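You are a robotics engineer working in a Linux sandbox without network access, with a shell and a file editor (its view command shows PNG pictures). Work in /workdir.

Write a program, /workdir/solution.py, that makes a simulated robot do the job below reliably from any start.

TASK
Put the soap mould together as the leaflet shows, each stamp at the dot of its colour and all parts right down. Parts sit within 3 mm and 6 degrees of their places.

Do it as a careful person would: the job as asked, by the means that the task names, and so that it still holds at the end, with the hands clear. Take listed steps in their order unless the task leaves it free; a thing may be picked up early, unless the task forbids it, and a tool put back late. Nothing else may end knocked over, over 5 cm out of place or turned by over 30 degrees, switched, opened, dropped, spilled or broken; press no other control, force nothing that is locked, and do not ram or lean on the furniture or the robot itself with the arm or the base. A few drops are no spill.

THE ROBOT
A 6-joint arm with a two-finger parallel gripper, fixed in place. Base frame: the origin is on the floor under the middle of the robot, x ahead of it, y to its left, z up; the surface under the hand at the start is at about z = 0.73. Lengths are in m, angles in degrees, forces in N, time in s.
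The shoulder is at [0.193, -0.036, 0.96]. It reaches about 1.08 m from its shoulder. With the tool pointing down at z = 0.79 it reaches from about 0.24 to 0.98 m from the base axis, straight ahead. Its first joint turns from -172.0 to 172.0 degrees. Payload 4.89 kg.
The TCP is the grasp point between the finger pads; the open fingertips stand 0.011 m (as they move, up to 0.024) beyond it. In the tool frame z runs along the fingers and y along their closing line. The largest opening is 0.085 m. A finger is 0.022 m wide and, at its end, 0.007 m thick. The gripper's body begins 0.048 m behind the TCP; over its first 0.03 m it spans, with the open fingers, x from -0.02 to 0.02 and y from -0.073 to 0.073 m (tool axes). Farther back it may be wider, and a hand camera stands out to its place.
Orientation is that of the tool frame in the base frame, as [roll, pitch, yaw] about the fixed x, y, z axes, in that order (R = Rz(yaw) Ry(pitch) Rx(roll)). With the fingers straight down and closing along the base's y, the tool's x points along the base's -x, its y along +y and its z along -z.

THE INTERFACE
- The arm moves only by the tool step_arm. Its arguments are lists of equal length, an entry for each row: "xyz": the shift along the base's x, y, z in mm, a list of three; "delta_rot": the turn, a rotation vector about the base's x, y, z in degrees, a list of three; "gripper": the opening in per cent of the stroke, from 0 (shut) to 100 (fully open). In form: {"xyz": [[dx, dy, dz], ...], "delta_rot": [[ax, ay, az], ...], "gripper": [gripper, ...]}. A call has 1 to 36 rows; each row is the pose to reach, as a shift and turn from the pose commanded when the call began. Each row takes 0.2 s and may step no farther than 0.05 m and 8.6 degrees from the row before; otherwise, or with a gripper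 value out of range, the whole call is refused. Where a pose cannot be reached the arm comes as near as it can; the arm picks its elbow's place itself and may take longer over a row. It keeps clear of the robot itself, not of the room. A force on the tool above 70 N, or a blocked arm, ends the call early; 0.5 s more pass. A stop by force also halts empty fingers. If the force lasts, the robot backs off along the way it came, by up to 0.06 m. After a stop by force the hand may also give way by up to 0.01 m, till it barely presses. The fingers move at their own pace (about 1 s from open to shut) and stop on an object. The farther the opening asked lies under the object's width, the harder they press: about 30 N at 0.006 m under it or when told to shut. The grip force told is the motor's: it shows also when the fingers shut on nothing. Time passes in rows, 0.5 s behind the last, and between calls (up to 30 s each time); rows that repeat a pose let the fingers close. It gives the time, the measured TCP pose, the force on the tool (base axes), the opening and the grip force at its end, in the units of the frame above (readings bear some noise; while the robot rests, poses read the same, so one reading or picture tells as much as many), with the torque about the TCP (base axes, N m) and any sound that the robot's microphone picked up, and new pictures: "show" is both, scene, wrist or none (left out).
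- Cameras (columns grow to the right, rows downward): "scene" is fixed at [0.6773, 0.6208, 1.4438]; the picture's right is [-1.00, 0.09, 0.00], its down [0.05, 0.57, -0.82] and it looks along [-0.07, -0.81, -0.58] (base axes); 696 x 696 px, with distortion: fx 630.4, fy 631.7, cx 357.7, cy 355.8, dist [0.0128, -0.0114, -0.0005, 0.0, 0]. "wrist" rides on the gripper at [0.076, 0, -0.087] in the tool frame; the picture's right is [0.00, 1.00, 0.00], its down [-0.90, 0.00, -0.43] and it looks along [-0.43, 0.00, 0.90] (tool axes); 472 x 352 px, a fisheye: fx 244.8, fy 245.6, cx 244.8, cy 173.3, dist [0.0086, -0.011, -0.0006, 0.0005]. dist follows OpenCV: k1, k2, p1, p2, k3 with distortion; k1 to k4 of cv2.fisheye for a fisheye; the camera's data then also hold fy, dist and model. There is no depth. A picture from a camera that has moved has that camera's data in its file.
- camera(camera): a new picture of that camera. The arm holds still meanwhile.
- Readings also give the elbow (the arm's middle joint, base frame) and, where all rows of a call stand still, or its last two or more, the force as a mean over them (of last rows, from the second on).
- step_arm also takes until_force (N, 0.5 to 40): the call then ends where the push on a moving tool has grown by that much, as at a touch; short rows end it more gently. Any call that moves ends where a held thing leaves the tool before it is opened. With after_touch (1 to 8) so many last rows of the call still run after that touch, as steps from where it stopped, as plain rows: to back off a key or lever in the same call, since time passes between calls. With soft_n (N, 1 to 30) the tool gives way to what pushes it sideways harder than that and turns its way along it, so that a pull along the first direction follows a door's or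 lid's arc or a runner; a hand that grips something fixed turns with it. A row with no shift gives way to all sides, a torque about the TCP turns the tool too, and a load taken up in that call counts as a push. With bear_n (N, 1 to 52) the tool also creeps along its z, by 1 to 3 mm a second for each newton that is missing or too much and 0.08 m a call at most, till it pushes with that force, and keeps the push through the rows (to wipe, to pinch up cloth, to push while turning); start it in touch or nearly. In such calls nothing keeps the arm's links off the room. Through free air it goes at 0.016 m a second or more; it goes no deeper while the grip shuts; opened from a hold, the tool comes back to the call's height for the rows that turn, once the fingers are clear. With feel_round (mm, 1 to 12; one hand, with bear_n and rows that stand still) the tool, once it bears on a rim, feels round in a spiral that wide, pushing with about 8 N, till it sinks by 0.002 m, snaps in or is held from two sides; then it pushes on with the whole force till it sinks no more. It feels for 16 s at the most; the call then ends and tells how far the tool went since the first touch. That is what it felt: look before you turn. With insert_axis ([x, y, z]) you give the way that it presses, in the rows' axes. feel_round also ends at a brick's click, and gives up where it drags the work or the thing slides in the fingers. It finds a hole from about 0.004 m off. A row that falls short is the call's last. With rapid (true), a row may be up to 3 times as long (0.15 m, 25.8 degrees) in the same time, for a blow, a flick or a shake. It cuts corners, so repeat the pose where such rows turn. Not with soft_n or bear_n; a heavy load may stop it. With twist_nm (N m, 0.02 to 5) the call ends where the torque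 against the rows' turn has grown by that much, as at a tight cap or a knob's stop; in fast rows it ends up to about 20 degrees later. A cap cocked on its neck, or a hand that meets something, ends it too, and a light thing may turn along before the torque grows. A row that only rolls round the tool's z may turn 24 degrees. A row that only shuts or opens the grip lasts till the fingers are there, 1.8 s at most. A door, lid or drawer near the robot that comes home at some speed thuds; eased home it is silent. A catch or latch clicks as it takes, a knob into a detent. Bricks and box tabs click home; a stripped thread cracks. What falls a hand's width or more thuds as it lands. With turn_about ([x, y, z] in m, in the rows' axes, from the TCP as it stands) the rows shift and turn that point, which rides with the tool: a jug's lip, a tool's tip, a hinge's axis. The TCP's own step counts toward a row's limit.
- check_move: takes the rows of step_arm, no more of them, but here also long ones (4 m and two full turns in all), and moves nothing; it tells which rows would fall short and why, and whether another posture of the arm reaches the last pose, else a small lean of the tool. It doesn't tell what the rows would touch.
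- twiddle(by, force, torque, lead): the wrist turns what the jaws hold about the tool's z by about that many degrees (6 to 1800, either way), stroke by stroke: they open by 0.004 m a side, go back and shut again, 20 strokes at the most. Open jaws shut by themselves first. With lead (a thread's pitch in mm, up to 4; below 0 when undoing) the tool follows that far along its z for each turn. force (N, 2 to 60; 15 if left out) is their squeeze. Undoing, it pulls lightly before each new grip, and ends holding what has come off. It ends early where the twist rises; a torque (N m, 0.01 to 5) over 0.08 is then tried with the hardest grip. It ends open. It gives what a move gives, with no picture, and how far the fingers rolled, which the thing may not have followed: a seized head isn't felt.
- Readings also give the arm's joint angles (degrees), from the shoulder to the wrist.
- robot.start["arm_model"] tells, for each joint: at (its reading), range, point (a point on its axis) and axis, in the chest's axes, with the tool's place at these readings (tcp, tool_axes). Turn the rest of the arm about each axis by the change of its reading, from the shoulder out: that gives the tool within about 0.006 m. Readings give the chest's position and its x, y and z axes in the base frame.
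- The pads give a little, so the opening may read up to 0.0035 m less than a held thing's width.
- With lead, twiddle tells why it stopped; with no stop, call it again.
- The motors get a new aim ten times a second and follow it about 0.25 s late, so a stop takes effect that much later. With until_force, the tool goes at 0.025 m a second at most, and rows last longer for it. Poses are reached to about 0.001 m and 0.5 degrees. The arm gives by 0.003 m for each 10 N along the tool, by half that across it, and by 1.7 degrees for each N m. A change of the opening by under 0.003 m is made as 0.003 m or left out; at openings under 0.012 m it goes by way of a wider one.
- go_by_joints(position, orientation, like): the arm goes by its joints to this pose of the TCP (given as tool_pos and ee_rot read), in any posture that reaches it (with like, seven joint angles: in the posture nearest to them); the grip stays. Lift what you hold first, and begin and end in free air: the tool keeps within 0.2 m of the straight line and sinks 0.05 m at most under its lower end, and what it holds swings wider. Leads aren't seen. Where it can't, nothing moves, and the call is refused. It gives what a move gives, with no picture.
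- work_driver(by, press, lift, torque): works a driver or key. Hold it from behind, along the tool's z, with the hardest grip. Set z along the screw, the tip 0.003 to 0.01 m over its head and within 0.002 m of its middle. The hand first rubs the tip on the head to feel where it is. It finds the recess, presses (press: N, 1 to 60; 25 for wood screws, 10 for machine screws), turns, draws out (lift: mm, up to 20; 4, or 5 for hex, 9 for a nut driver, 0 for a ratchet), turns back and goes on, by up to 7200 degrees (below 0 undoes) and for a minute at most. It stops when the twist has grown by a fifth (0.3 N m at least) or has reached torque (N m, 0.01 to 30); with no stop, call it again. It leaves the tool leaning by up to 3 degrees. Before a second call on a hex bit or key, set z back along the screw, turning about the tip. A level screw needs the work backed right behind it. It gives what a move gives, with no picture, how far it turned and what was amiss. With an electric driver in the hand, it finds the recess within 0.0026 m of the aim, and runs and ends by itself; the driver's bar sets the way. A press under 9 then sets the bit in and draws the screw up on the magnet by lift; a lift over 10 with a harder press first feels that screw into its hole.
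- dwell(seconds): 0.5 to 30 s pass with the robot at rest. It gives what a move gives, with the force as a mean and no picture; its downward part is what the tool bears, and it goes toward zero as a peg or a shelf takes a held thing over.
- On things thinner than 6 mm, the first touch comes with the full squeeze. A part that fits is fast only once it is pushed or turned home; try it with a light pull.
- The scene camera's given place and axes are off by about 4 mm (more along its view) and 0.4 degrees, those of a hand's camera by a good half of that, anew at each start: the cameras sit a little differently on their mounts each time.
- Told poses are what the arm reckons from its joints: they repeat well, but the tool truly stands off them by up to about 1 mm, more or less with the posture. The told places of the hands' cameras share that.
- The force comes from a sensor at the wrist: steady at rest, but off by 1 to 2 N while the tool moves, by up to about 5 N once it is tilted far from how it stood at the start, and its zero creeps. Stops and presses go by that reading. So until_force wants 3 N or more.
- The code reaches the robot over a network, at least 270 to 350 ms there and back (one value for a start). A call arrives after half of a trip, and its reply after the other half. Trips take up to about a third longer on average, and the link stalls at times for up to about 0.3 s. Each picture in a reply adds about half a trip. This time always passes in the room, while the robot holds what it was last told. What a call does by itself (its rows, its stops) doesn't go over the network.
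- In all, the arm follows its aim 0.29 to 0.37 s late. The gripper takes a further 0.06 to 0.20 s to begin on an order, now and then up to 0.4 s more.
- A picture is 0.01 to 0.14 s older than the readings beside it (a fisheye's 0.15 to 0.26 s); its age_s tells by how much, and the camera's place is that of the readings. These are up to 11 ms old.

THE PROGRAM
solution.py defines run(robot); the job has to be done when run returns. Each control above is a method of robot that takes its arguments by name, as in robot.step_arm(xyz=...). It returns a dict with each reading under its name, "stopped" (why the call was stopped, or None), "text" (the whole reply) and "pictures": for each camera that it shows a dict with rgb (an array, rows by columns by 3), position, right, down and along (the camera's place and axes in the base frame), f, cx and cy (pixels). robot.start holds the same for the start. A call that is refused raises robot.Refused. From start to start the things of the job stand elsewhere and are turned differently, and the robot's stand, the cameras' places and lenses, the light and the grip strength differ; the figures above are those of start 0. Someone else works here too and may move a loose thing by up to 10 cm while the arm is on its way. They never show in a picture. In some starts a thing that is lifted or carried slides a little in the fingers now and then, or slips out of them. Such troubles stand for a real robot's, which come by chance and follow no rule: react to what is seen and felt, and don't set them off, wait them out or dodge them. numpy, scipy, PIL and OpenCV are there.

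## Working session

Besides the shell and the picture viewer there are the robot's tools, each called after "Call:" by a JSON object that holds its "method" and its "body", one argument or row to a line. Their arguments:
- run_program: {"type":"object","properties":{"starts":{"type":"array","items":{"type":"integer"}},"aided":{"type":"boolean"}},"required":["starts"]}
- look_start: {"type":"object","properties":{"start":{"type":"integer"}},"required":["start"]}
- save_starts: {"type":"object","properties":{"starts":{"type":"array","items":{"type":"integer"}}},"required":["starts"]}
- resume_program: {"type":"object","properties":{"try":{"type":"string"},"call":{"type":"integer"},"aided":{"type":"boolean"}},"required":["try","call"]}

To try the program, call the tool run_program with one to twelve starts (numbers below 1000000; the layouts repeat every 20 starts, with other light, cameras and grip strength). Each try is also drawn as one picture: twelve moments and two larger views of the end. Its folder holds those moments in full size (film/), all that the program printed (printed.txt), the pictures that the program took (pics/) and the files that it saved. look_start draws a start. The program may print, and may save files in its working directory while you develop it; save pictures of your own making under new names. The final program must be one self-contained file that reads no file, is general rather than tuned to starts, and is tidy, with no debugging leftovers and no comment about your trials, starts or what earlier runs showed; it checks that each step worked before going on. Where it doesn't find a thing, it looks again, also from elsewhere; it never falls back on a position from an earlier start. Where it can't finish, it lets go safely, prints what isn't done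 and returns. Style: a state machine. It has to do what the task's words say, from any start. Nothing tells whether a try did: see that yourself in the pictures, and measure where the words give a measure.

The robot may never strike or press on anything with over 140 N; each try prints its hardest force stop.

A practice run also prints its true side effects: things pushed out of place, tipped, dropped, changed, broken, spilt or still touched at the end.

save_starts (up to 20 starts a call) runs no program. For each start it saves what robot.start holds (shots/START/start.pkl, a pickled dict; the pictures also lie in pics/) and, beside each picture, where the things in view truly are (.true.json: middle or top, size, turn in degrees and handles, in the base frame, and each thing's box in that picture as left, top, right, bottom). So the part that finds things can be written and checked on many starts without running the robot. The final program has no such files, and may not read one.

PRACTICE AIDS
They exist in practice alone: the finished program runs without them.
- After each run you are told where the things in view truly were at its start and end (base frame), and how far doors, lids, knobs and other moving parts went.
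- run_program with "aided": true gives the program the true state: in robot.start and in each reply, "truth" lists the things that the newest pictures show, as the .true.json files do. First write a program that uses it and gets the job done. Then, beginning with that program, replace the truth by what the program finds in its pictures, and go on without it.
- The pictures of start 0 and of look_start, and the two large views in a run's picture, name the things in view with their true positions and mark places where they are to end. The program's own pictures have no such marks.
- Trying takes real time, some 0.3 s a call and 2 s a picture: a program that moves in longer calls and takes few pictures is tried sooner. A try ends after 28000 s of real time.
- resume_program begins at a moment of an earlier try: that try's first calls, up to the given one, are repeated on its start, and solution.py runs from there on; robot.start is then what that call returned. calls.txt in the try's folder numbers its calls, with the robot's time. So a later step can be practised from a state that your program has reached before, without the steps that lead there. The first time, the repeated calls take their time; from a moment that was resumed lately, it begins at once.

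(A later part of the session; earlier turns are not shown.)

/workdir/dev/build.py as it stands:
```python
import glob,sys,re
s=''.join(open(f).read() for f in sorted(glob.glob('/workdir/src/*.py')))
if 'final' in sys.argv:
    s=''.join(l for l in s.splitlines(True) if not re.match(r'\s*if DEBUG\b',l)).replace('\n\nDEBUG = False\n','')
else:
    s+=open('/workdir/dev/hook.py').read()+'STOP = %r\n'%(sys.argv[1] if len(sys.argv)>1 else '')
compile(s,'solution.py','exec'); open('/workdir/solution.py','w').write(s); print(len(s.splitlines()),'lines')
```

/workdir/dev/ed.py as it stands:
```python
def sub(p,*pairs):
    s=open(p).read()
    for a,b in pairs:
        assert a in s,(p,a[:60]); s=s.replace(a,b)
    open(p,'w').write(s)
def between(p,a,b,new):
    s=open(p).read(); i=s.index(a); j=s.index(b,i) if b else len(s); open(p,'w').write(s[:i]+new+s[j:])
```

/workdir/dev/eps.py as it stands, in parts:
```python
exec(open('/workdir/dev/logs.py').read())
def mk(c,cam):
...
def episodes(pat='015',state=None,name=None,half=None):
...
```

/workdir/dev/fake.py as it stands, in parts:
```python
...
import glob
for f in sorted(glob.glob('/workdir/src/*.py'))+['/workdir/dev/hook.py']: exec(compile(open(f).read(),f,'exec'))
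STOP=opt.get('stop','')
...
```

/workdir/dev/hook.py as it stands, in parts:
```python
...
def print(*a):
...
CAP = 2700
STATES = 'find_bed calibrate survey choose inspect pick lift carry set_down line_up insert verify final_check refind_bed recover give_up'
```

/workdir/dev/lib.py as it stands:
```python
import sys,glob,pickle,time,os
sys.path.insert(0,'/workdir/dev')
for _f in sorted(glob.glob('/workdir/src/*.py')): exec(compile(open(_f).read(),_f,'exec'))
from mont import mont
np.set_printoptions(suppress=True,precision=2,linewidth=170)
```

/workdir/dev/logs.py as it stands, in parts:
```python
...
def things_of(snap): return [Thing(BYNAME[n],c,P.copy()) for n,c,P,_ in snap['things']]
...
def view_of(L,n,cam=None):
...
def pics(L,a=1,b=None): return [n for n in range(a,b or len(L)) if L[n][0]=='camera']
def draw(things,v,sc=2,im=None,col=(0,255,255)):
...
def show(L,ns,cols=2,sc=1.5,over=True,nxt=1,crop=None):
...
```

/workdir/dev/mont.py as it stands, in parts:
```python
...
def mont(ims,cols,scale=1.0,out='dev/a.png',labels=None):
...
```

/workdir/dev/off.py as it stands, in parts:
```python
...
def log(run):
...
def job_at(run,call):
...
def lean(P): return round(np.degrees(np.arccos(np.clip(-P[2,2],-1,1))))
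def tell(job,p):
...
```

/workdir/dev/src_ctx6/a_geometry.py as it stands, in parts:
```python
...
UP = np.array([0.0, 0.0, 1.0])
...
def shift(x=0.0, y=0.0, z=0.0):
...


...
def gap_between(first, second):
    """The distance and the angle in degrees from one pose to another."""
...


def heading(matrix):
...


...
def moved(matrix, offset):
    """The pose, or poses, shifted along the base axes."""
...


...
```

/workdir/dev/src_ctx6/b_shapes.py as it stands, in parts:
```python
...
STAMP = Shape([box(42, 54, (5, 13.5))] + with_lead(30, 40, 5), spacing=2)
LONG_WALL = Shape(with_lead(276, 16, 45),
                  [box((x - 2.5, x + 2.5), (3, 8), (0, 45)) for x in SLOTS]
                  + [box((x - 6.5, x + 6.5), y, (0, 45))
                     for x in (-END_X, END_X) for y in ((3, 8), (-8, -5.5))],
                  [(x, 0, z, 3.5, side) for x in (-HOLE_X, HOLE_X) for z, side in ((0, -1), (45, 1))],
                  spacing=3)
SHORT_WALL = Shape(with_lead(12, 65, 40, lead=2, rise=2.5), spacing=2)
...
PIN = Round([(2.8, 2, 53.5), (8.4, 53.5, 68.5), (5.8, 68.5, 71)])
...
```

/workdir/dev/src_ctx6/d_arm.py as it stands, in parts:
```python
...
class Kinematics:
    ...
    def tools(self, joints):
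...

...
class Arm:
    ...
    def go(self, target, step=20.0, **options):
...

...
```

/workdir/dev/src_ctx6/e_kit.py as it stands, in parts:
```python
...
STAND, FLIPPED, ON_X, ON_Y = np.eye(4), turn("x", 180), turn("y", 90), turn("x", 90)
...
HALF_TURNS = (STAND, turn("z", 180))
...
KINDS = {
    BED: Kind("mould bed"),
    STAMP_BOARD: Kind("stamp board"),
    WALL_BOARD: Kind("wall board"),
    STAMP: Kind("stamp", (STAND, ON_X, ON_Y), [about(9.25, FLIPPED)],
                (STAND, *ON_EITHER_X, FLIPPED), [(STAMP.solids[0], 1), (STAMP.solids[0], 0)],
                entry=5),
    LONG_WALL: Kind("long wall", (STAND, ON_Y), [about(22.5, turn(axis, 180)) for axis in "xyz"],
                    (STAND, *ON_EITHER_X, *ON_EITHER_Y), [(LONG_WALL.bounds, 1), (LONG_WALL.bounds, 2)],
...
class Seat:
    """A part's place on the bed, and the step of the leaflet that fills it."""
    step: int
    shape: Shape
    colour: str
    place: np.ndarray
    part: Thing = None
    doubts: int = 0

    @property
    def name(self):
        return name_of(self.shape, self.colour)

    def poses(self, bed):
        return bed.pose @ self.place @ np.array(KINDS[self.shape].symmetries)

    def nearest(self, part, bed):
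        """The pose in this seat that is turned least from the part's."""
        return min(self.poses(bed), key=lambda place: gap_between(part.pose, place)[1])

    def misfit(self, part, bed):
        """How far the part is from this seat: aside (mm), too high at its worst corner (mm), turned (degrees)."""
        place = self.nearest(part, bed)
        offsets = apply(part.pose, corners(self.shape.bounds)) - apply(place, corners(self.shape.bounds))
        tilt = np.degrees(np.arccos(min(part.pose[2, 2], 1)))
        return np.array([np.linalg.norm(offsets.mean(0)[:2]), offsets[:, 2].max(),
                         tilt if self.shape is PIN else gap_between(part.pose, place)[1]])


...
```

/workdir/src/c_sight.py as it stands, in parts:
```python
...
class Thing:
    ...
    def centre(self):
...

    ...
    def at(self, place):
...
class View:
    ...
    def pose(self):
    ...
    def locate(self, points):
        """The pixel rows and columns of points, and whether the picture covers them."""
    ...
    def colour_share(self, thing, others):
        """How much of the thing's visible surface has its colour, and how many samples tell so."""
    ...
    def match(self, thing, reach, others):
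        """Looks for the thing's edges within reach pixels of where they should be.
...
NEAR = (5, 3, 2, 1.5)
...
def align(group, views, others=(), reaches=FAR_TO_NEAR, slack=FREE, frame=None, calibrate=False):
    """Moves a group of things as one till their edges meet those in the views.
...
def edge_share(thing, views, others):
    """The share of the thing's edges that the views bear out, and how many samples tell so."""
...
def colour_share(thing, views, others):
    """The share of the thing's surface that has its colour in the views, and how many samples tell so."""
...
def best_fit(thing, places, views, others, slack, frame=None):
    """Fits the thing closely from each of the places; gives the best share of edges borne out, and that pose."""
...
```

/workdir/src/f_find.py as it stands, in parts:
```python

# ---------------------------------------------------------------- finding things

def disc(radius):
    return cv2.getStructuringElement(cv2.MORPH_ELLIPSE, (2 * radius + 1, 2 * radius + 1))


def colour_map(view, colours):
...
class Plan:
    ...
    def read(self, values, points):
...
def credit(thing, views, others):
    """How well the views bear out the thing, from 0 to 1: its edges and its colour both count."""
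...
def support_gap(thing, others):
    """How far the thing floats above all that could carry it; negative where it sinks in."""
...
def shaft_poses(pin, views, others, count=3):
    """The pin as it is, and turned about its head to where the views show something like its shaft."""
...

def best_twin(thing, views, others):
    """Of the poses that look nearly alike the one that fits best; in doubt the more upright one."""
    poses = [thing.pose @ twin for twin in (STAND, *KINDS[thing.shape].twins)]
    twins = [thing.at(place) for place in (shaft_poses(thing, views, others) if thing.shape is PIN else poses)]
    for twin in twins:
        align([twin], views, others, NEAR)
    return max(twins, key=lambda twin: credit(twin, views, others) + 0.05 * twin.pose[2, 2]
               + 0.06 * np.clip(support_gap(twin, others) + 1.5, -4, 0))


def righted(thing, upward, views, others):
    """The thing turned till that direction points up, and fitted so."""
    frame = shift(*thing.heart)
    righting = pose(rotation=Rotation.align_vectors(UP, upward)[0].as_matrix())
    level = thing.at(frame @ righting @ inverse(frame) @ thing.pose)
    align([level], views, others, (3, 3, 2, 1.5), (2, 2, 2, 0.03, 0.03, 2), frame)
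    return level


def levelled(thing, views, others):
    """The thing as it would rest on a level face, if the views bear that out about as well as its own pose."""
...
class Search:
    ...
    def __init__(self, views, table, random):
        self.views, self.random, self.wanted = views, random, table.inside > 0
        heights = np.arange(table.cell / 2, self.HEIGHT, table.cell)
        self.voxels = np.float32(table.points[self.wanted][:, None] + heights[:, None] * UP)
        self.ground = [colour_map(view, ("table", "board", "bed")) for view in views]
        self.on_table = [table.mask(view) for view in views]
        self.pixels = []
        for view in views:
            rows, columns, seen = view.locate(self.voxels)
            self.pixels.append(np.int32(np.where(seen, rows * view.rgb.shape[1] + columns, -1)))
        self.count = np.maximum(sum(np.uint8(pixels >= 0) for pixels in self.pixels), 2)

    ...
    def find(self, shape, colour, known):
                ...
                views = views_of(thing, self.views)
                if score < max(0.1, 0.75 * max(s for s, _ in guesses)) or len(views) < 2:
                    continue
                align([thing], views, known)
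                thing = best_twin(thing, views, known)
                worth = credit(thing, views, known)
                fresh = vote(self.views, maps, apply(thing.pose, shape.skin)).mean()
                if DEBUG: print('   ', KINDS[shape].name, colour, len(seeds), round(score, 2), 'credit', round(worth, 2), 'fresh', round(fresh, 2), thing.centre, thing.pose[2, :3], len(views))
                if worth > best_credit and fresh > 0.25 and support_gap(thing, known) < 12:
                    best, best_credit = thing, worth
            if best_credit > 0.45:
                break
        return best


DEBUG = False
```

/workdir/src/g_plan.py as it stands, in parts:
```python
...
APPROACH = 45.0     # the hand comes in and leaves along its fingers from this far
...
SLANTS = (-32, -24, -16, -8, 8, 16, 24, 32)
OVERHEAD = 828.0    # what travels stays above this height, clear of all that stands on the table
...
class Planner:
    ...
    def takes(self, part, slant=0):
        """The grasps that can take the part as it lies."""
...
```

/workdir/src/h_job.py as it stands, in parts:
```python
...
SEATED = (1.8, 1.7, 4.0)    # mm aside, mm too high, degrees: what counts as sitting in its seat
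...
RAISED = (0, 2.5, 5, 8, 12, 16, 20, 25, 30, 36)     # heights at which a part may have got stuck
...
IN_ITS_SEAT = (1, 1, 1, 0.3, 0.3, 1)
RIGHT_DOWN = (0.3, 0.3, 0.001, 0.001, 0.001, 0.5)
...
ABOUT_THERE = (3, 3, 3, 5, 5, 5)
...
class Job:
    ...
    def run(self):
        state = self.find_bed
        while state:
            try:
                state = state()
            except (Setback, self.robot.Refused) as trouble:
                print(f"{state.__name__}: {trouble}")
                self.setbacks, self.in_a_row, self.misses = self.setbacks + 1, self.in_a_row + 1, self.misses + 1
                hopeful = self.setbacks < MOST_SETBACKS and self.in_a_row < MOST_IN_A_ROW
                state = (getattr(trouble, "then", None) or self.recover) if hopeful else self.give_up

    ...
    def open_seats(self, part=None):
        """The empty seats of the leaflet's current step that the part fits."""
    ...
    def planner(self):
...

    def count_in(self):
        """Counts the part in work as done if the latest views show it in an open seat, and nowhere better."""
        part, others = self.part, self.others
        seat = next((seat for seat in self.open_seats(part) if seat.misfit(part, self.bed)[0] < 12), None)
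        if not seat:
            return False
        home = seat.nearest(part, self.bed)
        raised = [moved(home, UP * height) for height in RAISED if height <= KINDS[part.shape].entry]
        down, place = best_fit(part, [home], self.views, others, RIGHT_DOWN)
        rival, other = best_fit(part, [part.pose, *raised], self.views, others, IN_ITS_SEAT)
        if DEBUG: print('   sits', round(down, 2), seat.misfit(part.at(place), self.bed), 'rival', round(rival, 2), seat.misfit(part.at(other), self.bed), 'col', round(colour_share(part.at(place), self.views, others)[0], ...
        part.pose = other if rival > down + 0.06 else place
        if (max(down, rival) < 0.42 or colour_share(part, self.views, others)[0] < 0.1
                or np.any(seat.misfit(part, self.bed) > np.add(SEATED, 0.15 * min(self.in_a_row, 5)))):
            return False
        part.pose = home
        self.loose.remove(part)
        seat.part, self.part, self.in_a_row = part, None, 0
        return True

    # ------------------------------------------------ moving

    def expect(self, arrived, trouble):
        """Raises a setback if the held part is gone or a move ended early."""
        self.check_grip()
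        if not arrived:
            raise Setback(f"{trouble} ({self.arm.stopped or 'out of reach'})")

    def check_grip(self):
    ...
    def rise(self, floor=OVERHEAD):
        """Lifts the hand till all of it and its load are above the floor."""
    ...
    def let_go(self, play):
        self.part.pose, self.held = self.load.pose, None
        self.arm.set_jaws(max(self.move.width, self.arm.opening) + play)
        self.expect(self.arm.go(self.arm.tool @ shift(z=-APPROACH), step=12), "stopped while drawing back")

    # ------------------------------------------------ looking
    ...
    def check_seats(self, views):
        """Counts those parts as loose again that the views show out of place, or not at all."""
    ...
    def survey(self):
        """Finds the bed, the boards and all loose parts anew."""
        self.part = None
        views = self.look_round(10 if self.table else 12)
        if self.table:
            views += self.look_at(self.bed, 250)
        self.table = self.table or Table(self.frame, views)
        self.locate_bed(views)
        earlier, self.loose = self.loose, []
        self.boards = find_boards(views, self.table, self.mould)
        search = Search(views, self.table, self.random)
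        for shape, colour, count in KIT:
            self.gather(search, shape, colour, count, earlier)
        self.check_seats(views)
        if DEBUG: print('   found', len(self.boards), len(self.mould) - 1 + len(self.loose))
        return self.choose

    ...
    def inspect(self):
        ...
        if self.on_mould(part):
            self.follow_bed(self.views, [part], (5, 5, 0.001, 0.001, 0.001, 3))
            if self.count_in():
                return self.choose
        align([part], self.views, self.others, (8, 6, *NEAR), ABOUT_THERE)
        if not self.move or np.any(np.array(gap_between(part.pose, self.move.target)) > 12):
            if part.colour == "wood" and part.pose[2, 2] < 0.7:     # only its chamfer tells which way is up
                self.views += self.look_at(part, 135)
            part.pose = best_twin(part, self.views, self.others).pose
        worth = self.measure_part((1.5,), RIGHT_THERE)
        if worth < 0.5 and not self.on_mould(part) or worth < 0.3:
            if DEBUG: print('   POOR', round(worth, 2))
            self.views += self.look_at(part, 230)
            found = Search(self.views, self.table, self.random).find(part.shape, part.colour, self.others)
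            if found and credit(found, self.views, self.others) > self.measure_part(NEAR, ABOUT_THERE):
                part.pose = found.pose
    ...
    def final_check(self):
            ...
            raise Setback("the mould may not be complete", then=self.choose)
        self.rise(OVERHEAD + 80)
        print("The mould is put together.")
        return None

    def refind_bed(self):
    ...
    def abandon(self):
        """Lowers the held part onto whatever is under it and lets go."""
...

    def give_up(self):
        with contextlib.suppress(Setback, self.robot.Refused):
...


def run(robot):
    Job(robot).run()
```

```bash
cd /workdir && cat > dev/t_twin.py <<'E'
exec(open('dev/eps.py').read())
for ep in episodes(state=('inspect','verify'),name=('long wall',),half=int(sys.argv[1])):
    p,V,O,t=ep['part'],ep['views'],ep['others'],ep['truth']
    if ep['run'][-2:]=='46' and ep['a']>400: continue
    align([p],V,O,(8,6,*NEAR),ABOUT_THERE); tilt0=np.degrees(np.arccos(abs(p.pose[2,:3]).max()))
    p=levelled(p,V,O)
    tw=[p.at(p.pose@x) for x in (STAND,*KINDS[p.shape].twins)]
    for x in tw: align([x],V,O,NEAR)
    S,N=np.array([edge_share(x,V,O) for x in tw]).T
    G=(S-.3)*N/N.max(); G2=(S-.2)*N/N.max()
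    print(ep['tag'],ep['state'][:3],len(V),'up',p.pose[2,:3].round().astype(int),'S',(S-S[0])[1:],'G',(G-G[0])[1:],'G2',(G2-G2[0])[1:],N.round().astype(int))
E
(OMP_NUM_THREADS=1 python3 dev/t_twin.py 0 & OMP_NUM_THREADS=1 python3 dev/t_twin.py 1; wait) | sort | cut -c1-140
```

```text
31 162 ins 2 up [0 0 1] S [-0.13 -0.07 -0.08] G [-0.25 -0.17 -0.11] G2 [-0.28 -0.19 -0.11] [749 555 606 715]
31 224 ins 2 up [0 0 1] S [-0.22 -0.09 -0.15] G [-0.23 -0.16 -0.11] G2 [-0.24 -0.18 -0.1 ] [624 563 507 681]
31 254 ver 3 up [0 0 1] S [-0.19 -0.08 -0.14] G [-0.21 -0.14 -0.1 ] G2 [-0.22 -0.15 -0.09] [706 651 601 760]
31 261 ins 4 up [0 1 0] S [-0.06 -0.06 -0.02] G [-0.16 -0.07 -0.11] G2 [-0.18 -0.08 -0.13] [1854 1400 1805 1457]
31 314 ins 4 up [1 0 0] S [-0.16 -0.1  -0.08] G [-0.1  -0.07 -0.02] G2 [-0.09 -0.06 -0.01] [636 736 668 730]
31 351 ver 3 up [0 0 1] S [-0.09  0.01 -0.07] G [-0.12 -0.08 -0.06] G2 [-0.13 -0.1  -0.05] [687 622 546 712]
32 252 ins 2 up [0 0 1] S [-0.19 -0.1  -0.1 ] G [-0.29 -0.22 -0.1 ] G2 [-0.31 -0.24 -0.1 ] [794 605 607 795]
32 280 ver 3 up [0 0 1] S [-0.19 -0.05 -0.15] G [-0.18 -0.11 -0.09] G2 [-0.18 -0.12 -0.08] [723 702 624 806]
32 287 ins 4 up [0 1 0] S [-0.2  -0.15 -0.06] G [-0.27 -0.16 -0.15] G2 [-0.29 -0.16 -0.17] [2047 1638 2001 1693]
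32 314 ins 2 up [1 0 0] S [-0.12 -0.07 -0.05] G [-0.12 -0.07 -0.06] G2 [-0.12 -0.07 -0.06] [462 461 462 455]
32 342 ver 3 up [0 0 1] S [-0.07 -0.01 -0.06] G [-0.2  -0.13 -0.1 ] G2 [-0.23 -0.15 -0.11] [769 548 601 701]
33 166 ins 2 up [0 0 1] S [-0.15 -0.1  -0.07] G [-0.25 -0.16 -0.1 ] G2 [-0.27 -0.18 -0.11] [793 627 692 741]
33 199 ver 3 up [0 0 1] S [-0.13 -0.08 -0.08] G [-0.23 -0.17 -0.11] G2 [-0.26 -0.2  -0.12] [776 570 601 717]
35 1031 ins 4 up [-1  0  0] S [-0.09 -0.08 -0.01] G [-0.07 -0.06 -0.04] G2 [-0.07 -0.05 -0.04] [592 612 626 551]
35 1064 ins 4 up [-1  0  0] S [-0.05 -0.02 -0.02] G [-0.09 -0.04 -0.03] G2 [-0.1  -0.05 -0.03] [770 682 720 753]
35 1097 ins 2 up [-1  0  0] S [-0.03 -0.04  0.05] G [-0.06 -0.04 -0.01] G2 [-0.07 -0.04 -0.02] [394 364 397 354]
35 1126 ins 2 up [-1  0  0] S [-0.06 -0.06  0.01] G [-0.09 -0.06 -0.04] G2 [-0.09 -0.06 -0.04] [437 408 440 396]
35 1155 ins 2 up [-1  0  0] S [-0.09 -0.1   0.01] G [-0.17 -0.14 -0.02] G2 [-0.19 -0.15 -0.03] [392 311 349 361]
35 1185 ins 2 up [-1  0  0] S [-0.16 -0.07 -0.1 ] G [-0.1  -0.06 -0.05] G2 [-0.09 -0.06 -0.04] [354 399 357 393]
35 163 ins 2 up [0 0 1] S [-0.19 -0.1  -0.1 ] G [-0.26 -0.21 -0.08] G2 [-0.28 -0.23 -0.07] [738 589 570 768]
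35 191 ver 3 up [0 0 1] S [-0.14 -0.08 -0.08] G [-0.24 -0.17 -0.12] G2 [-0.27 -0.19 -0.12] [855 638 695 790]
35 198 ins 2 up [0 0 1] S [-0.14 -0.06 -0.08] G [-0.24 -0.18 -0.09] G2 [-0.27 -0.2  -0.09] [698 521 529 688]
35 227 ver 3 up [0 0 1] S [-0.1  -0.05 -0.16] G [-0.24 -0.15 -0.19] G2 [-0.28 -0.17 -0.2 ] [775 538 626 716]
35 898 ins 2 up [0 0 1] S [-0.15 -0.04 -0.11] G [-0.21 -0.18 -0.08] G2 [-0.23 -0.21 -0.08] [494 393 330 522]
35 930 ins 2 up [1 0 0] S [-0.11 -0.09 -0.02] G [-0.13 -0.1  -0.05] G2 [-0.14 -0.1  -0.06] [450 419 447 418]
35 971 ins 4 up [0 1 0] S [-0.14 -0.11 -0.07] G [-0.21 -0.1  -0.16] G2 [-0.23 -0.1  -0.18] [1588 1312 1610 1286]
35 997 ins 4 up [-1  0  0] S [-0.08 -0.06 -0.02] G [-0.11 -0.07 -0.04] G2 [-0.12 -0.07 -0.05] [561 520 554 534]
37 285 ins 2 up [0 0 1] S [-0.1  -0.04 -0.06] G [-0.19 -0.13 -0.05] G2 [-0.21 -0.15 -0.05] [648 499 516 658]
37 336 ver 3 up [0 0 1] S [-0.03 -0.09  0.06] G [-0.07 -0.14  0.09] G2 [-0.08 -0.16  0.1 ] [787 696 647 840]
37 343 ins 2 up [0 0 1] S [-0.12 -0.03 -0.08] G [-0.22 -0.15 -0.08] G2 [-0.24 -0.17 -0.08] [676 530 528 674]
37 374 ver 3 up [0 0 1] S [-0.17 -0.1  -0.1 ] G [-0.15 -0.12 -0.07] G2 [-0.15 -0.13 -0.07] [750 758 696 796]
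37 621 ins 2 up [0 0 1] S [-0.09 -0.03 -0.04] G [-0.27 -0.11 -0.1 ] G2 [-0.31 -0.13 -0.11] [531 313 440 467]
37 653 ins 4 up [0 0 1] S [-0.13 -0.04 -0.09] G [-0.19 -0.15 -0.08] G2 [-0.21 -0.18 -0.08] [1216  982  911 1232]
37 692 ins 2 up [-1  0  0] S [-0.12 -0.04 -0.09] G [-0.07 -0.04 -0.04] G2 [-0.06 -0.04 -0.03] [323 361 325 359]
37 719 ins 4 up [-1  0  0] S [ 0.   -0.    0.01] G [-0.03 -0.02 -0.02] G2 [-0.01 -0.01  0.  ] [534 661 597 647]
37 776 ins 4 up [0 0 1] S [ 0.02  0.03 -0.02] G [-0.    0.   -0.01] G2 [-0.01 -0.01 -0.01] [1059  946  901 1087]
37 809 ins 4 up [0 0 1] S [0.04 0.02 0.01] G [0.02 0.01 0.01] G2 [ 0.   -0.    0.01] [1247 1031 1090 1196]
37 841 ins 6 up [ 0 -1  0] S [-0.01  0.07 -0.06] G [ 0.04  0.05 -0.01] G2 [0.07 0.05 0.02] [1315 1854 1356 1803]
38 163 ins 2 up [0 0 1] S [-0.21 -0.1  -0.12] G [-0.24 -0.19 -0.09] G2 [-0.25 -0.21 -0.08] [723 625 552 774]
38 190 ver 3 up [0 0 1] S [-0.07 -0.02 -0.05] G [-0.13 -0.06 -0.08] G2 [-0.15 -0.07 -0.08] [761 636 692 715]
38 197 ins 6 up [ 0 -1  0] S [-0.03  0.05 -0.05] G [-0.03  0.04 -0.05] G2 [-0.02  0.03 -0.03] [1853 2186 1603 2394]
38 233 ins 2 up [0 0 1] S [-0.23 -0.12 -0.12] G [-0.25 -0.2  -0.08] G2 [-0.27 -0.23 -0.07] [736 616 555 794]
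38 255 ins 2 up [0 0 1] S [-0.19 -0.09 -0.12] G [-0.23 -0.18 -0.08] G2 [-0.24 -0.2  -0.07] [685 578 528 746]
38 289 ver 3 up [0 0 1] S [-0.1  -0.04 -0.06] G [-0.2  -0.15 -0.1 ] G2 [-0.22 -0.17 -0.11] [753 577 585 690]
39 189 ins 2 up [0 0 1] S [-0.17 -0.13 -0.08] G [-0.25 -0.17 -0.11] G2 [-0.27 -0.18 -0.11] [791 647 712 742]
39 216 ver 3 up [0 0 1] S [-0.21 -0.1  -0.1 ] G [-0.27 -0.18 -0.12] G2 [-0.29 -0.2  -0.13] [737 616 625 699]
39 223 ins 2 up [0 0 1] S [-0.16 -0.08 -0.09] G [-0.27 -0.2  -0.1 ] G2 [-0.3  -0.23 -0.1 ] [760 578 590 744]
39 253 ver 3 up [0 0 1] S [-0.11 -0.11 -0.2 ] G [-0.15 -0.18 -0.2 ] G2 [-0.16 -0.2  -0.2 ] [719 656 590 714]
43 166 ins 2 up [0 0 1] S [-0.19 -0.08 -0.12] G [-0.28 -0.21 -0.11] G2 [-0.31 -0.23 -0.1 ] [676 524 518 688]
43 194 ver 3 up [0 0 1] S [-0.19 -0.08 -0.13] G [-0.2  -0.14 -0.1 ] G2 [-0.21 -0.15 -0.09] [678 640 583 720]
43 201 ins 2 up [0 0 1] S [-0.21 -0.08 -0.15] G [-0.22 -0.14 -0.11] G2 [-0.22 -0.15 -0.1 ] [662 631 573 713]
43 229 ver 3 up [0 0 1] S [-0.21 -0.1  -0.1 ] G [-0.26 -0.19 -0.12] G2 [-0.28 -0.21 -0.12] [876 760 716 847]
46 236 ins 2 up [0 0 1] S [-0.19 -0.08 -0.11] G [-0.27 -0.19 -0.09] G2 [-0.29 -0.22 -0.09] [698 539 529 716]
46 264 ver 3 up [0 0 1] S [-0.12 -0.08 -0.08] G [-0.21 -0.16 -0.11] G2 [-0.23 -0.18 -0.12] [802 622 665 748]
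46 271 ins 4 up [0 1 0] S [-0.14 -0.18 -0.03] G [-0.24 -0.19 -0.13] G2 [-0.27 -0.2  -0.15] [1878 1435 1800 1524]
46 304 ins 4 up [0 1 0] S [-0.12 -0.09 -0.05] G [-0.21 -0.1  -0.14] G2 [-0.23 -0.1  -0.16] [1819 1408 1783 1477]
46 337 ins 4 up [0 1 0] S [-0.15 -0.11 -0.03] G [-0.21 -0.11 -0.11] G2 [-0.23 -0.11 -0.13] [1971 1622 1968 1655]
46 370 ins 4 up [0 1 0] S [-0.23 -0.16 -0.07] G [-0.31 -0.17 -0.18] G2 [-0.34 -0.17 -0.2 ] [1705 1288 1658 1345]
49 242 ins 2 up [0 0 1] S [-0.17 -0.09 -0.09] G [-0.25 -0.2  -0.07] G2 [-0.27 -0.22 -0.06] [745 591 570 773]
49 281 ins 2 up [0 0 1] S [-0.18 -0.11 -0.08] G [-0.26 -0.16 -0.11] G2 [-0.27 -0.17 -0.11] [682 554 620 642]
49 305 ver 3 up [0 0 1] S [-0.2  -0.1  -0.13] G [-0.21 -0.16 -0.09] G2 [-0.22 -0.17 -0.08] [674 629 577 726]
49 312 ins 2 up [0 0 1] S [-0.14 -0.09 -0.08] G [-0.18 -0.12 -0.07] G2 [-0.18 -0.12 -0.07] [622 575 586 627]
49 344 ver 3 up [0 0 1] S [-0.14 -0.07 -0.09] G [-0.27 -0.2  -0.13] G2 [-0.3  -0.22 -0.14] [748 540 569 690]
```

```bash
cd /workdir && for r in runs/015_*; do awk -v r=${r: -2} '/^ >/{st=$2; nm=$(NF-1)" "$NF; c=$4} /sits/{print nm, r, c, substr(st,1,3), $0}' $r/log.txt; done | sed 's/^[0-9]* //; s/^\(purple\|green\|yellow\|pink\) //' | tr -s ' ' | sort | python3 -c "
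import sys,re,collections
D=collections.defaultdict(list)
for l in sys.stdin:
    m=re.match(r'(.*?) (\d+) (\d+) (\w+) sits ([\d.]+) \[(.*?)\] rival ([\d.]+) \[(.*?)\] col ([\d.]+)',l)
    D[m[1]].append((float(m[5]),float(m[7]),float(m[9]),m[2],m[3],m[4],m[8]))
for k,v in D.items():
    v.sort(); import numpy as np
    print(k,len(v),'down',np.percentile([x[0] for x in v],[10,50,90]).round(2),'col',np.percentile([x[2] for x in v],[0,10,50,90]).round(2))
    for x in v[:7]: print('   ',x)
"
```

```text
divider 27 down [0.31 0.77 0.83] col [0.06 0.31 0.63 0.88]
    (0.27, 0.4, 0.84, '35', '764', 'ins', '0.51 2.63 1.09')
    (0.27, 0.42, 0.06, '35', '540', 'ins', '0.43 7.01 0.45')
    (0.27, 0.86, 0.84, '35', '764', 'ins', '3.18 9.02 4.63')
    (0.34, 0.72, 0.37, '35', '802', 'ins', '2.71 9.38 0.79')
    (0.37, 0.47, 0.63, '35', '758', 'ver', '0.77 4.68 1.21')
    (0.38, 0.43, 0.61, '38', '633', 'ver', '0.58 5.01 0.23')
    (0.39, 0.78, 0.4, '35', '802', 'ins', ' 2.66 10.43 2.77')
long wall 22 down [0.27 0.8  0.9 ] col [0.59 0.68 0.84 0.92]
    (0.25, 0.59, 0.68, '37', '621', 'ins', '2.45 2.14 0.48')
    (0.25, 0.83, 0.68, '37', '621', 'ins', '3.03 0.37 4.42')
    (0.27, 0.37, 0.59, '35', '898', 'ins', '0.69 5.39 0.16')
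    (0.27, 0.79, 0.59, '35', '898', 'ins', '2.34 0.41 6.28')
    (0.69, 0.74, 0.83, '37', '336', 'ver', '0.7 0.99 0.28')
    (0.71, 0.75, 0.92, '37', '374', 'ver', '0.65 1.3 0.78')
    (0.71, 0.86, 0.71, '35', '227', 'ver', ' 0.66 -0.85 0.11')
pin 40 down [0.28 0.59 0.67] col [0.   0.69 0.97 0.99]
    (0.19, 0.33, 0.0, '35', '834', 'ins', ' 1.01 -0.12 0.05')
    (0.21, 0.33, 0.0, '35', '834', 'ins', '2.01 0.11 0.02')
    (0.24, 0.32, 0.02, '35', '866', 'ins', '0.53 5.35 0.03')
    (0.25, 0.31, 0.0, '35', '866', 'ins', '2.96 9.97 0. ')
    (0.28, 0.44, 0.79, '35', '572', 'ins', ' 0.33 20.3 0.01')
    (0.29, 0.48, 0.76, '35', '572', 'ins', '3.5 6.31 0.03')
    (0.46, 0.61, 0.99, '31', '446', 'ver', ' 0.35 -1.4 0.22')
short wall 20 down [0.52 0.78 0.87] col [0.55 0.63 0.72 0.94]
    (0.52, 0.69, 0.74, '37', '577', 'ver', '1.46 3.89 0.73')
    (0.52, 0.85, 0.69, '37', '537', 'ins', '2.01 2.51 0.13')
    (0.52, 0.86, 0.69, '37', '537', 'ins', '2.92 2.37 0.12')
    (0.53, 0.84, 0.86, '37', '531', 'ver', '0.85 3.27 0.2 ')
    (0.62, 0.76, 0.71, '37', '584', 'ins', '1.6 1.57 0.36')
    (0.69, 0.89, 0.69, '38', '465', 'ver', ' 0.82 -0.75 0.7 ')
    (0.72, 0.84, 0.91, '31', '544', 'ver', '1.01 0.55 1. ')
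stamp 41 down [0.74 0.87 0.92] col [0.76 0.95 0.98 1.  ]
    (0.52, 0.54, 0.76, '35', '967', 'ins', ' 0.65 -0.13 0.16')
    (0.64, 0.77, 0.95, '37', '281', 'ins', '0.68 1.6 0.54')
    (0.71, 0.85, 0.95, '31', '89', 'ver', ' 0.28 -12.91 0.47')
    (0.73, 0.81, 0.98, '33', '58', 'ver', ' 0.6 -0.32 0.52')
    (0.74, 0.74, 0.97, '37', '81', 'ver', '0.34 0.95 0.49')
    (0.75, 0.78, 0.98, '37', '212', 'ver', '0.6 0.91 0.48')
    (0.76, 0.78, 0.97, '39', '92', 'ver', '0.58 0.04 0.58')
yoke 11 down [0.61 0.7  0.78] col [0.91 0.92 0.93 0.96]
    (0.6, 0.62, 0.92, '31', '744', 'ver', '0.23 0.35 0.35')
    (0.61, 0.69, 0.95, '38', '665', 'ver', ' 0.54 -0.76 0.61')
    (0.67, 0.79, 0.96, '38', '694', 'ver', ' 0.5 -1.04 0.03')
    (0.68, 0.7, 0.96, '43', '665', 'ver', ' 0.29 -0.35 0.33')
    (0.69, 0.75, 0.91, '31', '715', 'ver', ' 0.9 -0.46 0.82')
    (0.7, 0.71, 0.93, '49', '764', 'ver', ' 0.72 -0.05 0.4 ')
    (0.7, 0.78, 0.97, '32', '729', 'ver', ' 0.74 -0.5 0.24')
```

```bash
cd /workdir && cat > /tmp/e.py <<'E'
exec(open('dev/ed.py').read())
between('src/f_find.py','def best_twin','def righted','''def best_twin(thing, views, others, twins=None):
    """Of the poses that look nearly alike the one that explains most edges; in doubt the more upright one."""
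    poses = [thing.pose @ twin for twin in twins or (STAND, *KINDS[thing.shape].twins)]
    fits = [thing.at(place) for place in (shaft_poses(thing, views, others) if thing.shape is PIN else poses)]
    for fit in fits:
        align([fit], views, others, NEAR)
    shares, counts = np.array([edge_share(fit, views, others) for fit in fits]).T
    merits = BY_CHANCE + (shares - BY_CHANCE) * counts / max(counts.max(), 1)
    return fits[np.argmax([merit * colour_share(fit, views, others)[0] ** 2 + 0.03 * fit.pose[2, 2]
                           + 0.06 * np.clip(support_gap(fit, others) + 1.5, -4, 0)
                           for fit, merit in zip(fits, merits)])]


''')
sub('src/f_find.py',('''finding things

def disc''','''finding things

BY_CHANCE = 0.3     # the share of edges that a picture may bear out for a thing that is not there


def disc'''))
E
cp src/f_find.py /tmp/f_old.py; python3 /tmp/e.py
cat > dev/t_twin2.py <<'E'
exec(open('dev/eps.py').read())
def old_twin(thing, views, others):
    poses = [thing.pose @ twin for twin in (STAND, *KINDS[thing.shape].twins)]
    twins = [thing.at(place) for place in (shaft_poses(thing, views, others) if thing.shape is PIN else poses)]
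    for twin in twins: align([twin], views, others, NEAR)
    return max(twins, key=lambda twin: credit(twin, views, others) + 0.05 * twin.pose[2, 2] + 0.06 * np.clip(support_gap(twin, others) + 1.5, -4, 0))
n=0
for ep in episodes(state=('inspect',),name=('stamp','short wall','pin'),half=int(sys.argv[1])):
    p,V,O,t=ep['part'],ep['views'],ep['others'],ep['truth']
    align([p],V,O,(8,6,*NEAR),ABOUT_THERE); a=old_twin(p,V,O); b=best_twin(p,V,O); n+=1
    if gap_between(a.pose,b.pose)[1]>4 and (p.shape is not PIN or a.pose[:3,2]@b.pose[:3,2]<.99) or p.pose[2,2]<.9 and p.shape is not PIN: print(ep['tag'],p.name,p.centre.round(),'old',a.pose[2,:3].round(1),'new',b.pose[2,:3].round(1),'same' if gap_between(a.pose,b.pose)[1]<4 else 'DIFF',t and (t['tilt'],t['yaw']),round(heading(b.pose)))
print(n)
E
(OMP_NUM_THREADS=1 python3 dev/t_twin2.py 0 & OMP_NUM_THREADS=1 python3 dev/t_twin2.py 1; wait) | sort | cut -c1-140; grep -n -A28 "survey call 548" runs/015_start35/log.txt | cut -c1-150 | head -50
```

```text
31 358 pin [ 441. -564.  777.] old [ 0. -0.  1.] new [0.  1.  0.3] DIFF (0, -129.0) -26
31 419 pin [ 506. -481.  777.] old [-0.   0.1  1. ] new [ 0.   1.  -0.2] DIFF (0, -129.0) -36
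31 512 short wall [ 912. -150.  753.] old [ 0.2 -0.   1. ] new [ 0.2 -0.   1. ] same (0, -51.0) -52
32 195 green stamp [ 379. -497.  746.] old [-0.   0.6  0.8] new [-0.   0.6  0.8] same (33, 45.0) -134
32 498 short wall [ 828. -385.  743.] old [-1.  -0.  -0.3] new [-1.  -0.  -0.3] same (104, -135.0) 44
32 524 short wall [ 499. -384.  736.] old [-1.  0.  0.] new [-1.  0.  0.] same (90, 132.0) -33
33 133 pink stamp [ 284. -486.  747.] old [-0.3 -0.3  0.9] new [-0.3 -0.3  0.9] same (25, -5.0) 174
35 131 purple stamp [ 326. -594.  743.] old [-0.5 -0.   0.8] new [-0.5 -0.   0.8] same (33, -122.0) -122
35 234 pin [ 497. -697.  778.] old [-0.  0.  1.] new [-0.   0.2  1. ] DIFF (0, -135.0) 18
35 391 short wall [ 732. -182.  736.] old [-1.  0. -0.] new [-1.  0. -0.] same (90, 176.0) 78
35 444 short wall [ 612. -186.  762.] old [-0. -1. -0.] new [-0. -1. -0.] same (90, -171.0) 9
35 572 pin [ 812. -313.  775.] old [0. 0. 1.] new [ 0.   1.  -0.2] DIFF (8, -104.0) 112
35 605 pin [ 618. -468.  775.] old [-0.   0.1  1. ] new [ 0.   0.9 -0.4] DIFF (0, 39.0) -66
37 186 purple stamp [ 220. -631.  744.] old [ 0.5 -0.   0.9] new [ 0.5 -0.   0.9] same (31, -152.0) 28
37 219 pink stamp [ 163. -560.  747.] old [-0.5 -0.2  0.9] new [-0.5 -0.2  0.9] same (31, -156.0) -156
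37 410 pin [ 393. -657.  777.] old [-0.   0.1  1. ] new [ 0.   1.  -0.2] DIFF (0, -135.0) -37
37 443 pin [ 434. -618.  777.] old [0.  0.1 1. ] new [ 0.   1.  -0.2] DIFF (0, -135.0) -41
37 588 short wall [ 711. -269.  737.] old [ 1. -0.  0.] new [ 1. -0.  0.] same (90, -128.0) 70
38 329 pin [ 644. -622.  777.] old [0.1 0.1 1. ] new [-0.   0.9 -0.3] DIFF (0, -135.0) -37
38 472 short wall [899. -81. 748.] old [-0. -1. -0.] new [-0. -1. -0.] same (0, 42.0) -138
39 132 pink stamp [ 314. -502.  745.] old [-0.   0.5  0.8] new [-0.   0.5  0.8] same (31, 111.0) -69
43 130 green stamp [ 482. -310.  740.] old [-0.2  0.   1. ] new [-0.2 -0.  -1. ] DIFF (14, -52.0) 129
43 266 pin [ 609. -586.  779.] old [-0.1  0.1  1. ] new [-0.   1.  -0.1] DIFF (0, -135.0) -33
43 385 short wall [ 976. -297.  737.] old [-1. -0. -0.] new [-1. -0. -0.] same (90, 28.0) 173
43 411 short wall [ 338. -669.  737.] old [-1. -0. -0.] new [-1. -0. -0.] same (90, -75.0) 111
43 435 short wall [ 236. -567.  762.] old [ 0. -1. -0.] new [ 0. -1. -0.] same (90, 165.0) 165
46 141 purple stamp [ 435. -623.  745.] old [-0.4  0.2  0.9] new [-0.4  0.2  0.9] same (27, 80.0) -100
46 171 purple stamp [ 436. -623.  746.] old [-0.4  0.2  0.9] new [-0.4  0.2  0.9] same (27, 80.0) -100
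46 203 purple stamp [ 436. -623.  746.] old [-0.4  0.3  0.9] new [-0.4  0.3  0.9] same (27, 80.0) -100
47
49 409 pin [ 499. -696.  778.] old [-0.  0.  1.] new [ 0.   1.  -0.3] DIFF (0, -135.0) 39
69
434: > survey call 548 pic 191 t 1224 cpu 174 divider
435-   bed 0.55 [0.2 0.1 0. ]
436-    divider white 177 0.13 credit 0.04 fresh -0.06 [ 903.22 -401.77  735.4 ] [-0.64 -0.01  0.77] 5
437-    divider white 177 0.1 credit 0.01 fresh -0.01 [ 888.1  -399.28  760.49] [-0.72  0.47 -0.51] 5
438-    divider white 160 0.32 credit 0.41 fresh 0.2 [ 750.67 -745.21  765.56] [-0.33 -0.29  0.9 ] 5
439-    divider white 160 0.24 credit 0.52 fresh 0.26 [ 762.74 -713.85  739.14] [-0.85  0.51 -0.1 ] 5
440-    divider white 160 0.28 credit 0.33 fresh 0.18 [ 750.53 -739.39  768.13] [ 0.3   0.88 -0.37] 5
441-    divider white 160 0.3 credit 0.28 fresh 0.25 [ 747.96 -740.3   759.88] [ 0.35 -0.12 -0.93] 5
442-   seat long wall [2.59 1.28 0.54] 0.69
443-   seat pin [3.41 0.76 0.14] 0.72
444-the pin may not sit right
445-   seat pin [3.48 0.05 0.16] 0.75
446-the pin may not sit right
447-   found 2 17
448- > choose call 572 pic 203 t 1267 cpu 182 
449-   costs [-97.7 -97.6]
450- > inspect call 572 pic 203 t 1267 cpu 185 pin
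451-   bed 0.52 [-0.1  0.2  0.1]
452-   sits 0.28 [ 0.02 -0.    0.  ] rival 0.44 [ 0.33 20.3   0.01] col 0.79
453-   inspect 0.39 [ 812. -312.  782.] [-0. -0.  1.]
454-   sits 0.29 [0.03 0.   0.  ] rival 0.48 [3.5  6.31 0.03] col 0.76
455-   plan 2.4 seat lean [0. 0.] 
456- > pick call 576 pic 205 t 1284 cpu 188 pin
457-   near [0.29 0.89]
458-   near [0.36 1.  ]
459-   grip 16.8 17.2 [ 0.1 -0.3  2.  -0.2 -0.   0. ]
460- > lift call 583 pic 207 t 1302 cpu 189 pin
461- > carry call 585 pic 207 t 1306 cpu 189 pin
462-   held 0.67 [-0.   0.   0.4  0.  -0.1  0. ]
```

```bash
cd /workdir && cp /tmp/f_old.py src/f_find.py && cat > /tmp/t.py <<'E'
exec(open('/workdir/dev/logs.py').read())
L=read('015_start35'); ns=pics(L,549,572); T=things_of(L[573][3]); d=[t for t in T if t.colour=='white' and t.centre[1]<-650][0]
print(d.centre,d.pose[2,:3])
ims=[]
for n in ns:
    v=view_of(L,n)
    if v.locate(d.centre[None])[2][0]: ims.append(draw([d],v,1.3)); print(n,edge_share(d,[v],[]),colour_share(d,[v],[]))
mont(ims[:4],2)
E
python3 /tmp/t.py
```

```text
[ 762.74 -713.85  739.14] [-0.85  0.51 -0.1 ]
550 (np.float64(0.6814736475874185), np.float64(10.12351441185049)) (np.float64(0.9638542308521634), np.float64(53.694442232633946))
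554 (np.float64(0.4078217309733153), np.float64(11.62310388213067)) (np.float64(0.9122461542753073), np.float64(11.411294146919131))
556 (np.float64(0.49368939203730744), np.float64(12.036134576979418)) (np.float64(0.9783237967317214), np.float64(44.484798652994925))
558 (np.float64(0.6838544075555238), np.float64(12.807008498181926)) (np.float64(0.9183607223555337), np.float64(55.38243382445377))
568 (np.float64(0.6002433130620335), np.float64(17.66428643330958)) (np.float64(0.9588499617324872), np.float64(41.35193994521405))
```

View /workdir/dev/a.png

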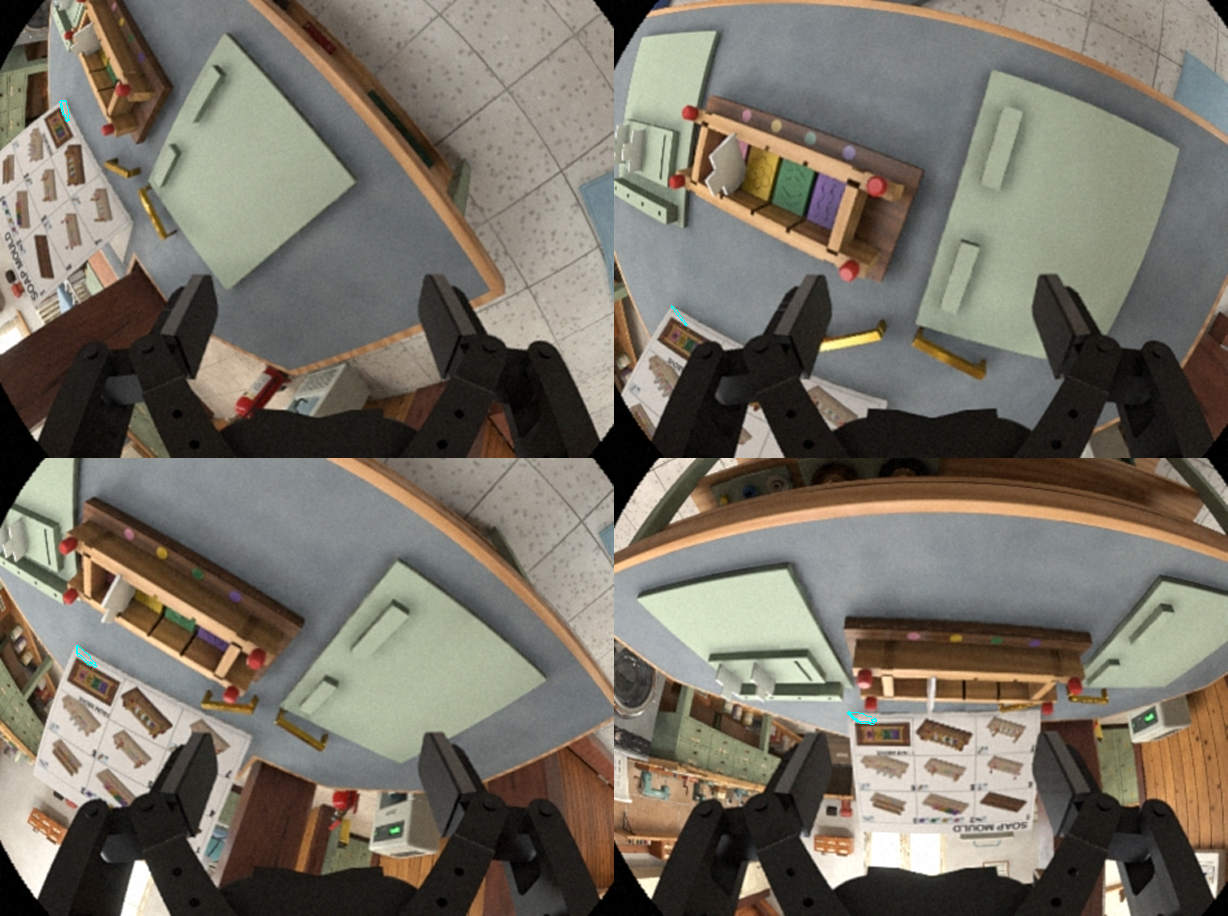

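```bash
cd /workdir && cat > /tmp/e.py <<'E'
exec(open('dev/ed.py').read())
sub('src/f_find.py',('''def righted(''','''def slots_checked(wall, views, others):
    """The long wall or its half-turned twin, whichever explains more edges than chance would."""
    fits = [wall.at(wall.pose @ half) for half in HALF_TURNS]
    for fit in fits:
        align([fit], views, others, NEAR)
    shares, counts = np.array([edge_share(fit, views, others) for fit in fits]).T
    if DEBUG: print('   slots', shares, counts.round(), round(np.diff((shares - 0.3) * counts)[0] / max(counts.max(), 1), 2))
    return wall.at(wall.pose @ HALF_TURNS[np.argmax((shares - 0.3) * counts)])


def righted('''),
('self.views, self.random, self.wanted = views, random, table.inside > 0','self.views, self.table, self.random, self.wanted = views, table, random, table.inside > 0'),
('''                if worth > best_credit and fresh > 0.25 and support_gap(thing, known) < 12:
''','''                if (worth > best_credit and fresh > 0.25 and support_gap(thing, known) < 12
                        and self.table.read(self.table.room, thing.centre) > 20):
'''))
sub('src/e_kit.py',('    doubts: int = 0\n','    doubts: int = 0\n    askew: bool = False\n'))
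between('src/h_job.py','    def count_in','    # ------------------------------------------------ moving','''    def built_in(self, seat):
        """Whether later parts hold the seat's part in, so that it is not to be taken out again."""
        return (seat.shape in (STAMP, LONG_WALL, SHORT_WALL)
                and any(other.part and other.step > seat.step for other in self.seats))

    def count_in(self):
        """Counts the part in work as done if the latest views show it in an open seat, and nowhere better."""
        part, others = self.part, self.others
        seat = next((seat for seat in self.open_seats(part) if seat.misfit(part, self.bed)[0] < 12), None)
        if not seat:
            return False
        home = seat.nearest(part, self.bed)
        if part.shape is LONG_WALL and not self.built_in(seat):
            wall = slots_checked(part.at(home), self.views, others)
            if seat.misfit(wall, self.bed)[2] > 90:
                part.pose = wall.pose
                return False
        raised = [moved(home, UP * height) for height in RAISED if height <= KINDS[part.shape].entry]
        down = best_fit(part, [home], self.views, others, RIGHT_DOWN)
        rival = best_fit(part, [part.pose, *raised], self.views, others, IN_ITS_SEAT)
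        if DEBUG: print('   sits', round(down[0], 2), seat.misfit(part.at(down[1]), self.bed), 'rival', round(rival[0], 2), seat.misfit(part.at(rival[1]), self.bed), 'col', round(colour_share(part.at(down[1]), self.views, others)[0], 2))
        share, part.pose = rival if rival[0] > down[0] + 0.06 else down
        seat.askew = share < 0.44 or any(seat.misfit(part, self.bed) > np.add(SEATED, 0.15 * min(self.in_a_row, 5)))
        if colour_share(part, self.views, others)[0] < 0.1 or seat.askew and not self.built_in(seat):
            return False
        part.pose = home
        self.loose.remove(part)
        seat.part, self.part, self.in_a_row = part, None, 0
        return True

''')
sub('src/h_job.py',
('''        self.expect(self.arm.go(self.arm.tool @ shift(z=-APPROACH), step=12), "stopped while drawing back")
''','''        clear = self.arm.tool @ shift(z=-APPROACH)
        self.arm.go(clear, step=12)
        self.expect(gap_between(self.arm.tool, clear)[0] < APPROACH / 3, "stopped while drawing back")
'''),
('''        self.check_seats(views)
        if DEBUG: print('   found\'''','''        if not any(map(self.on_mould, self.loose)):
            self.check_seats(views)
        if DEBUG: print('   found\''''),
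('''            part.pose = best_twin(part, self.views, self.others).pose
''','''            part.pose = best_twin(levelled(part, self.views, self.others), self.views, self.others).pose
            if part.shape is LONG_WALL:
                part.pose = slots_checked(part, self.views, self.others).pose
'''),
('''        self.rise(OVERHEAD + 80)
        print("The mould is put together.")
        return None
''','''        return self.finish
'''),
('''self.recover) if hopeful else self.give_up''','''self.recover) if hopeful else self.finish'''))
between('src/h_job.py','    def give_up','def run(robot)','''    def finish(self):
        """Lets go of anything still held, gets the hand clear and reports."""
        with contextlib.suppress(Setback, self.robot.Refused):
            if self.held:
                self.abandon()
            self.rise(OVERHEAD + 80)
        faults = [seat.name for seat in self.seats if not seat.part or seat.askew] if self.seats else ["all of it"]
        print("Not done: " + ", ".join(faults) if faults else "The mould is put together.")
        return None


''')
sub('dev/hook.py',('recover give_up','recover finish'))
E
python3 /tmp/e.py; cat > /tmp/t.py <<'E'
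exec(open('/workdir/dev/off.py').read())
j=job_at('015_start35',573); print([(t.name,j.table.read(j.table.room,t.centre)) for t in j.loose])
for r in '31 32 33 37 38 39 43 46 49'.split():
    j=job_at('015_start'+r,50); print(r,sorted((round(float(j.table.read(j.table.room,t.centre))),t.name) for t in j.loose)[:3])
E
python3 /tmp/t.py; grep -n "give_up" -r dev/*.py dev/*.sh | head
```

```text
[('yoke', np.float64(102.70345661174214)), ('yoke', np.float64(153.79206741571556)), ('divider', np.float64(280.14282071829007)), ('divider', np.float64(221.2690669750293)), ('divider', np.float64(6.0)), ('pin', np.float64(223.29352879114074)), ('pin', np.float64(257.72077913897436))]
31 [(139, 'yoke'), (158, 'pin'), (168, 'short wall')]
32 [(168, 'long wall'), (170, 'pin'), (199, 'short wall')]
33 [(150, 'pin'), (161, 'short wall'), (188, 'pin')]
37 [(108, 'yoke'), (163, 'pin'), (172, 'pin')]
38 [(152, 'pin'), (158, 'short wall'), (170, 'pin')]
39 [(155, 'pin'), (173, 'pin'), (185, 'long wall')]
43 [(114, 'yoke'), (146, 'short wall'), (157, 'pin')]
46 [(130, 'yoke'), (148, 'short wall'), (166, 'pin')]
49 [(152, 'short wall'), (153, 'long wall'), (165, 'pin')]
```

```bash
cd /workdir && python3 dev/build.py && cat > /tmp/t.py <<'E'
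exec(open('/workdir/dev/off.py').read())
j=job_at('015_start46',271)
for p in j.loose:
    if p.shape is LONG_WALL:
        m=tell(j,p)
        pl=j.planner()
        for s in SLANTS:
            for g in pl.takes(p,s):
                i=g.costs.argmin(); print(s,g.width,g.opening,len(g.costs),round(g.costs[i],1),g.tools[i][:3,3].round(),lean(p.pose@g.tools[i]))
        print([ (g.width,len(g.costs)) for g in pl.takes(p)])
L=log('015_start46'); show(L,pics(L,272,280)[:4],2,1.3)
E
python3 /tmp/t.py; grep -n "choose call" runs/015_start39/log.txt | tail -12 | head -5
```

```text
2201 lines
long wall [1050.   10.  745.] up [-0.   1.  -0.1] yaw 116 33.8 TABLE 61 60 grasp at [74. 17. 21.] w 45.0 slant 8 to [ 604. -217.  738.] [0. 1. 0.] 5.0s
-24 45.0 75.4 5 19.5 [70. 19. 17.] 48
-24 45.0 65.4 9 13.9 [42. 17. 17.] 48
-16 45.0 70.6 48 7.5 [61. 19. 19.] 19
-16 45.0 60.599999999999994 48 7.6 [33. 19. 19.] 19
-8 45.0 65.8 51 6.5 [66. 17. 21.] 32
-8 45.0 55.8 41 7.9 [43. 15. 21.] 46
8 45.0 65.8 65 6.5 [66. 17. 21.] 32
8 45.0 55.8 55 7.9 [43. 15. 21.] 46
16 45.0 70.6 49 7.5 [61. 19. 19.] 19
16 45.0 60.599999999999994 51 7.6 [33. 19. 19.] 19
24 45.0 75.4 5 19.5 [70. 19. 17.] 48
24 45.0 65.4 9 13.9 [42. 17. 17.] 48
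[]
491: > choose call 656 pic 228 t 1483 cpu 164 
505: > choose call 690 pic 244 t 1555 cpu 176 
517: > choose call 720 pic 258 t 1624 cpu 186 
529: > choose call 750 pic 272 t 1698 cpu 197 
541: > choose call 780 pic 286 t 1764 cpu 209 
```

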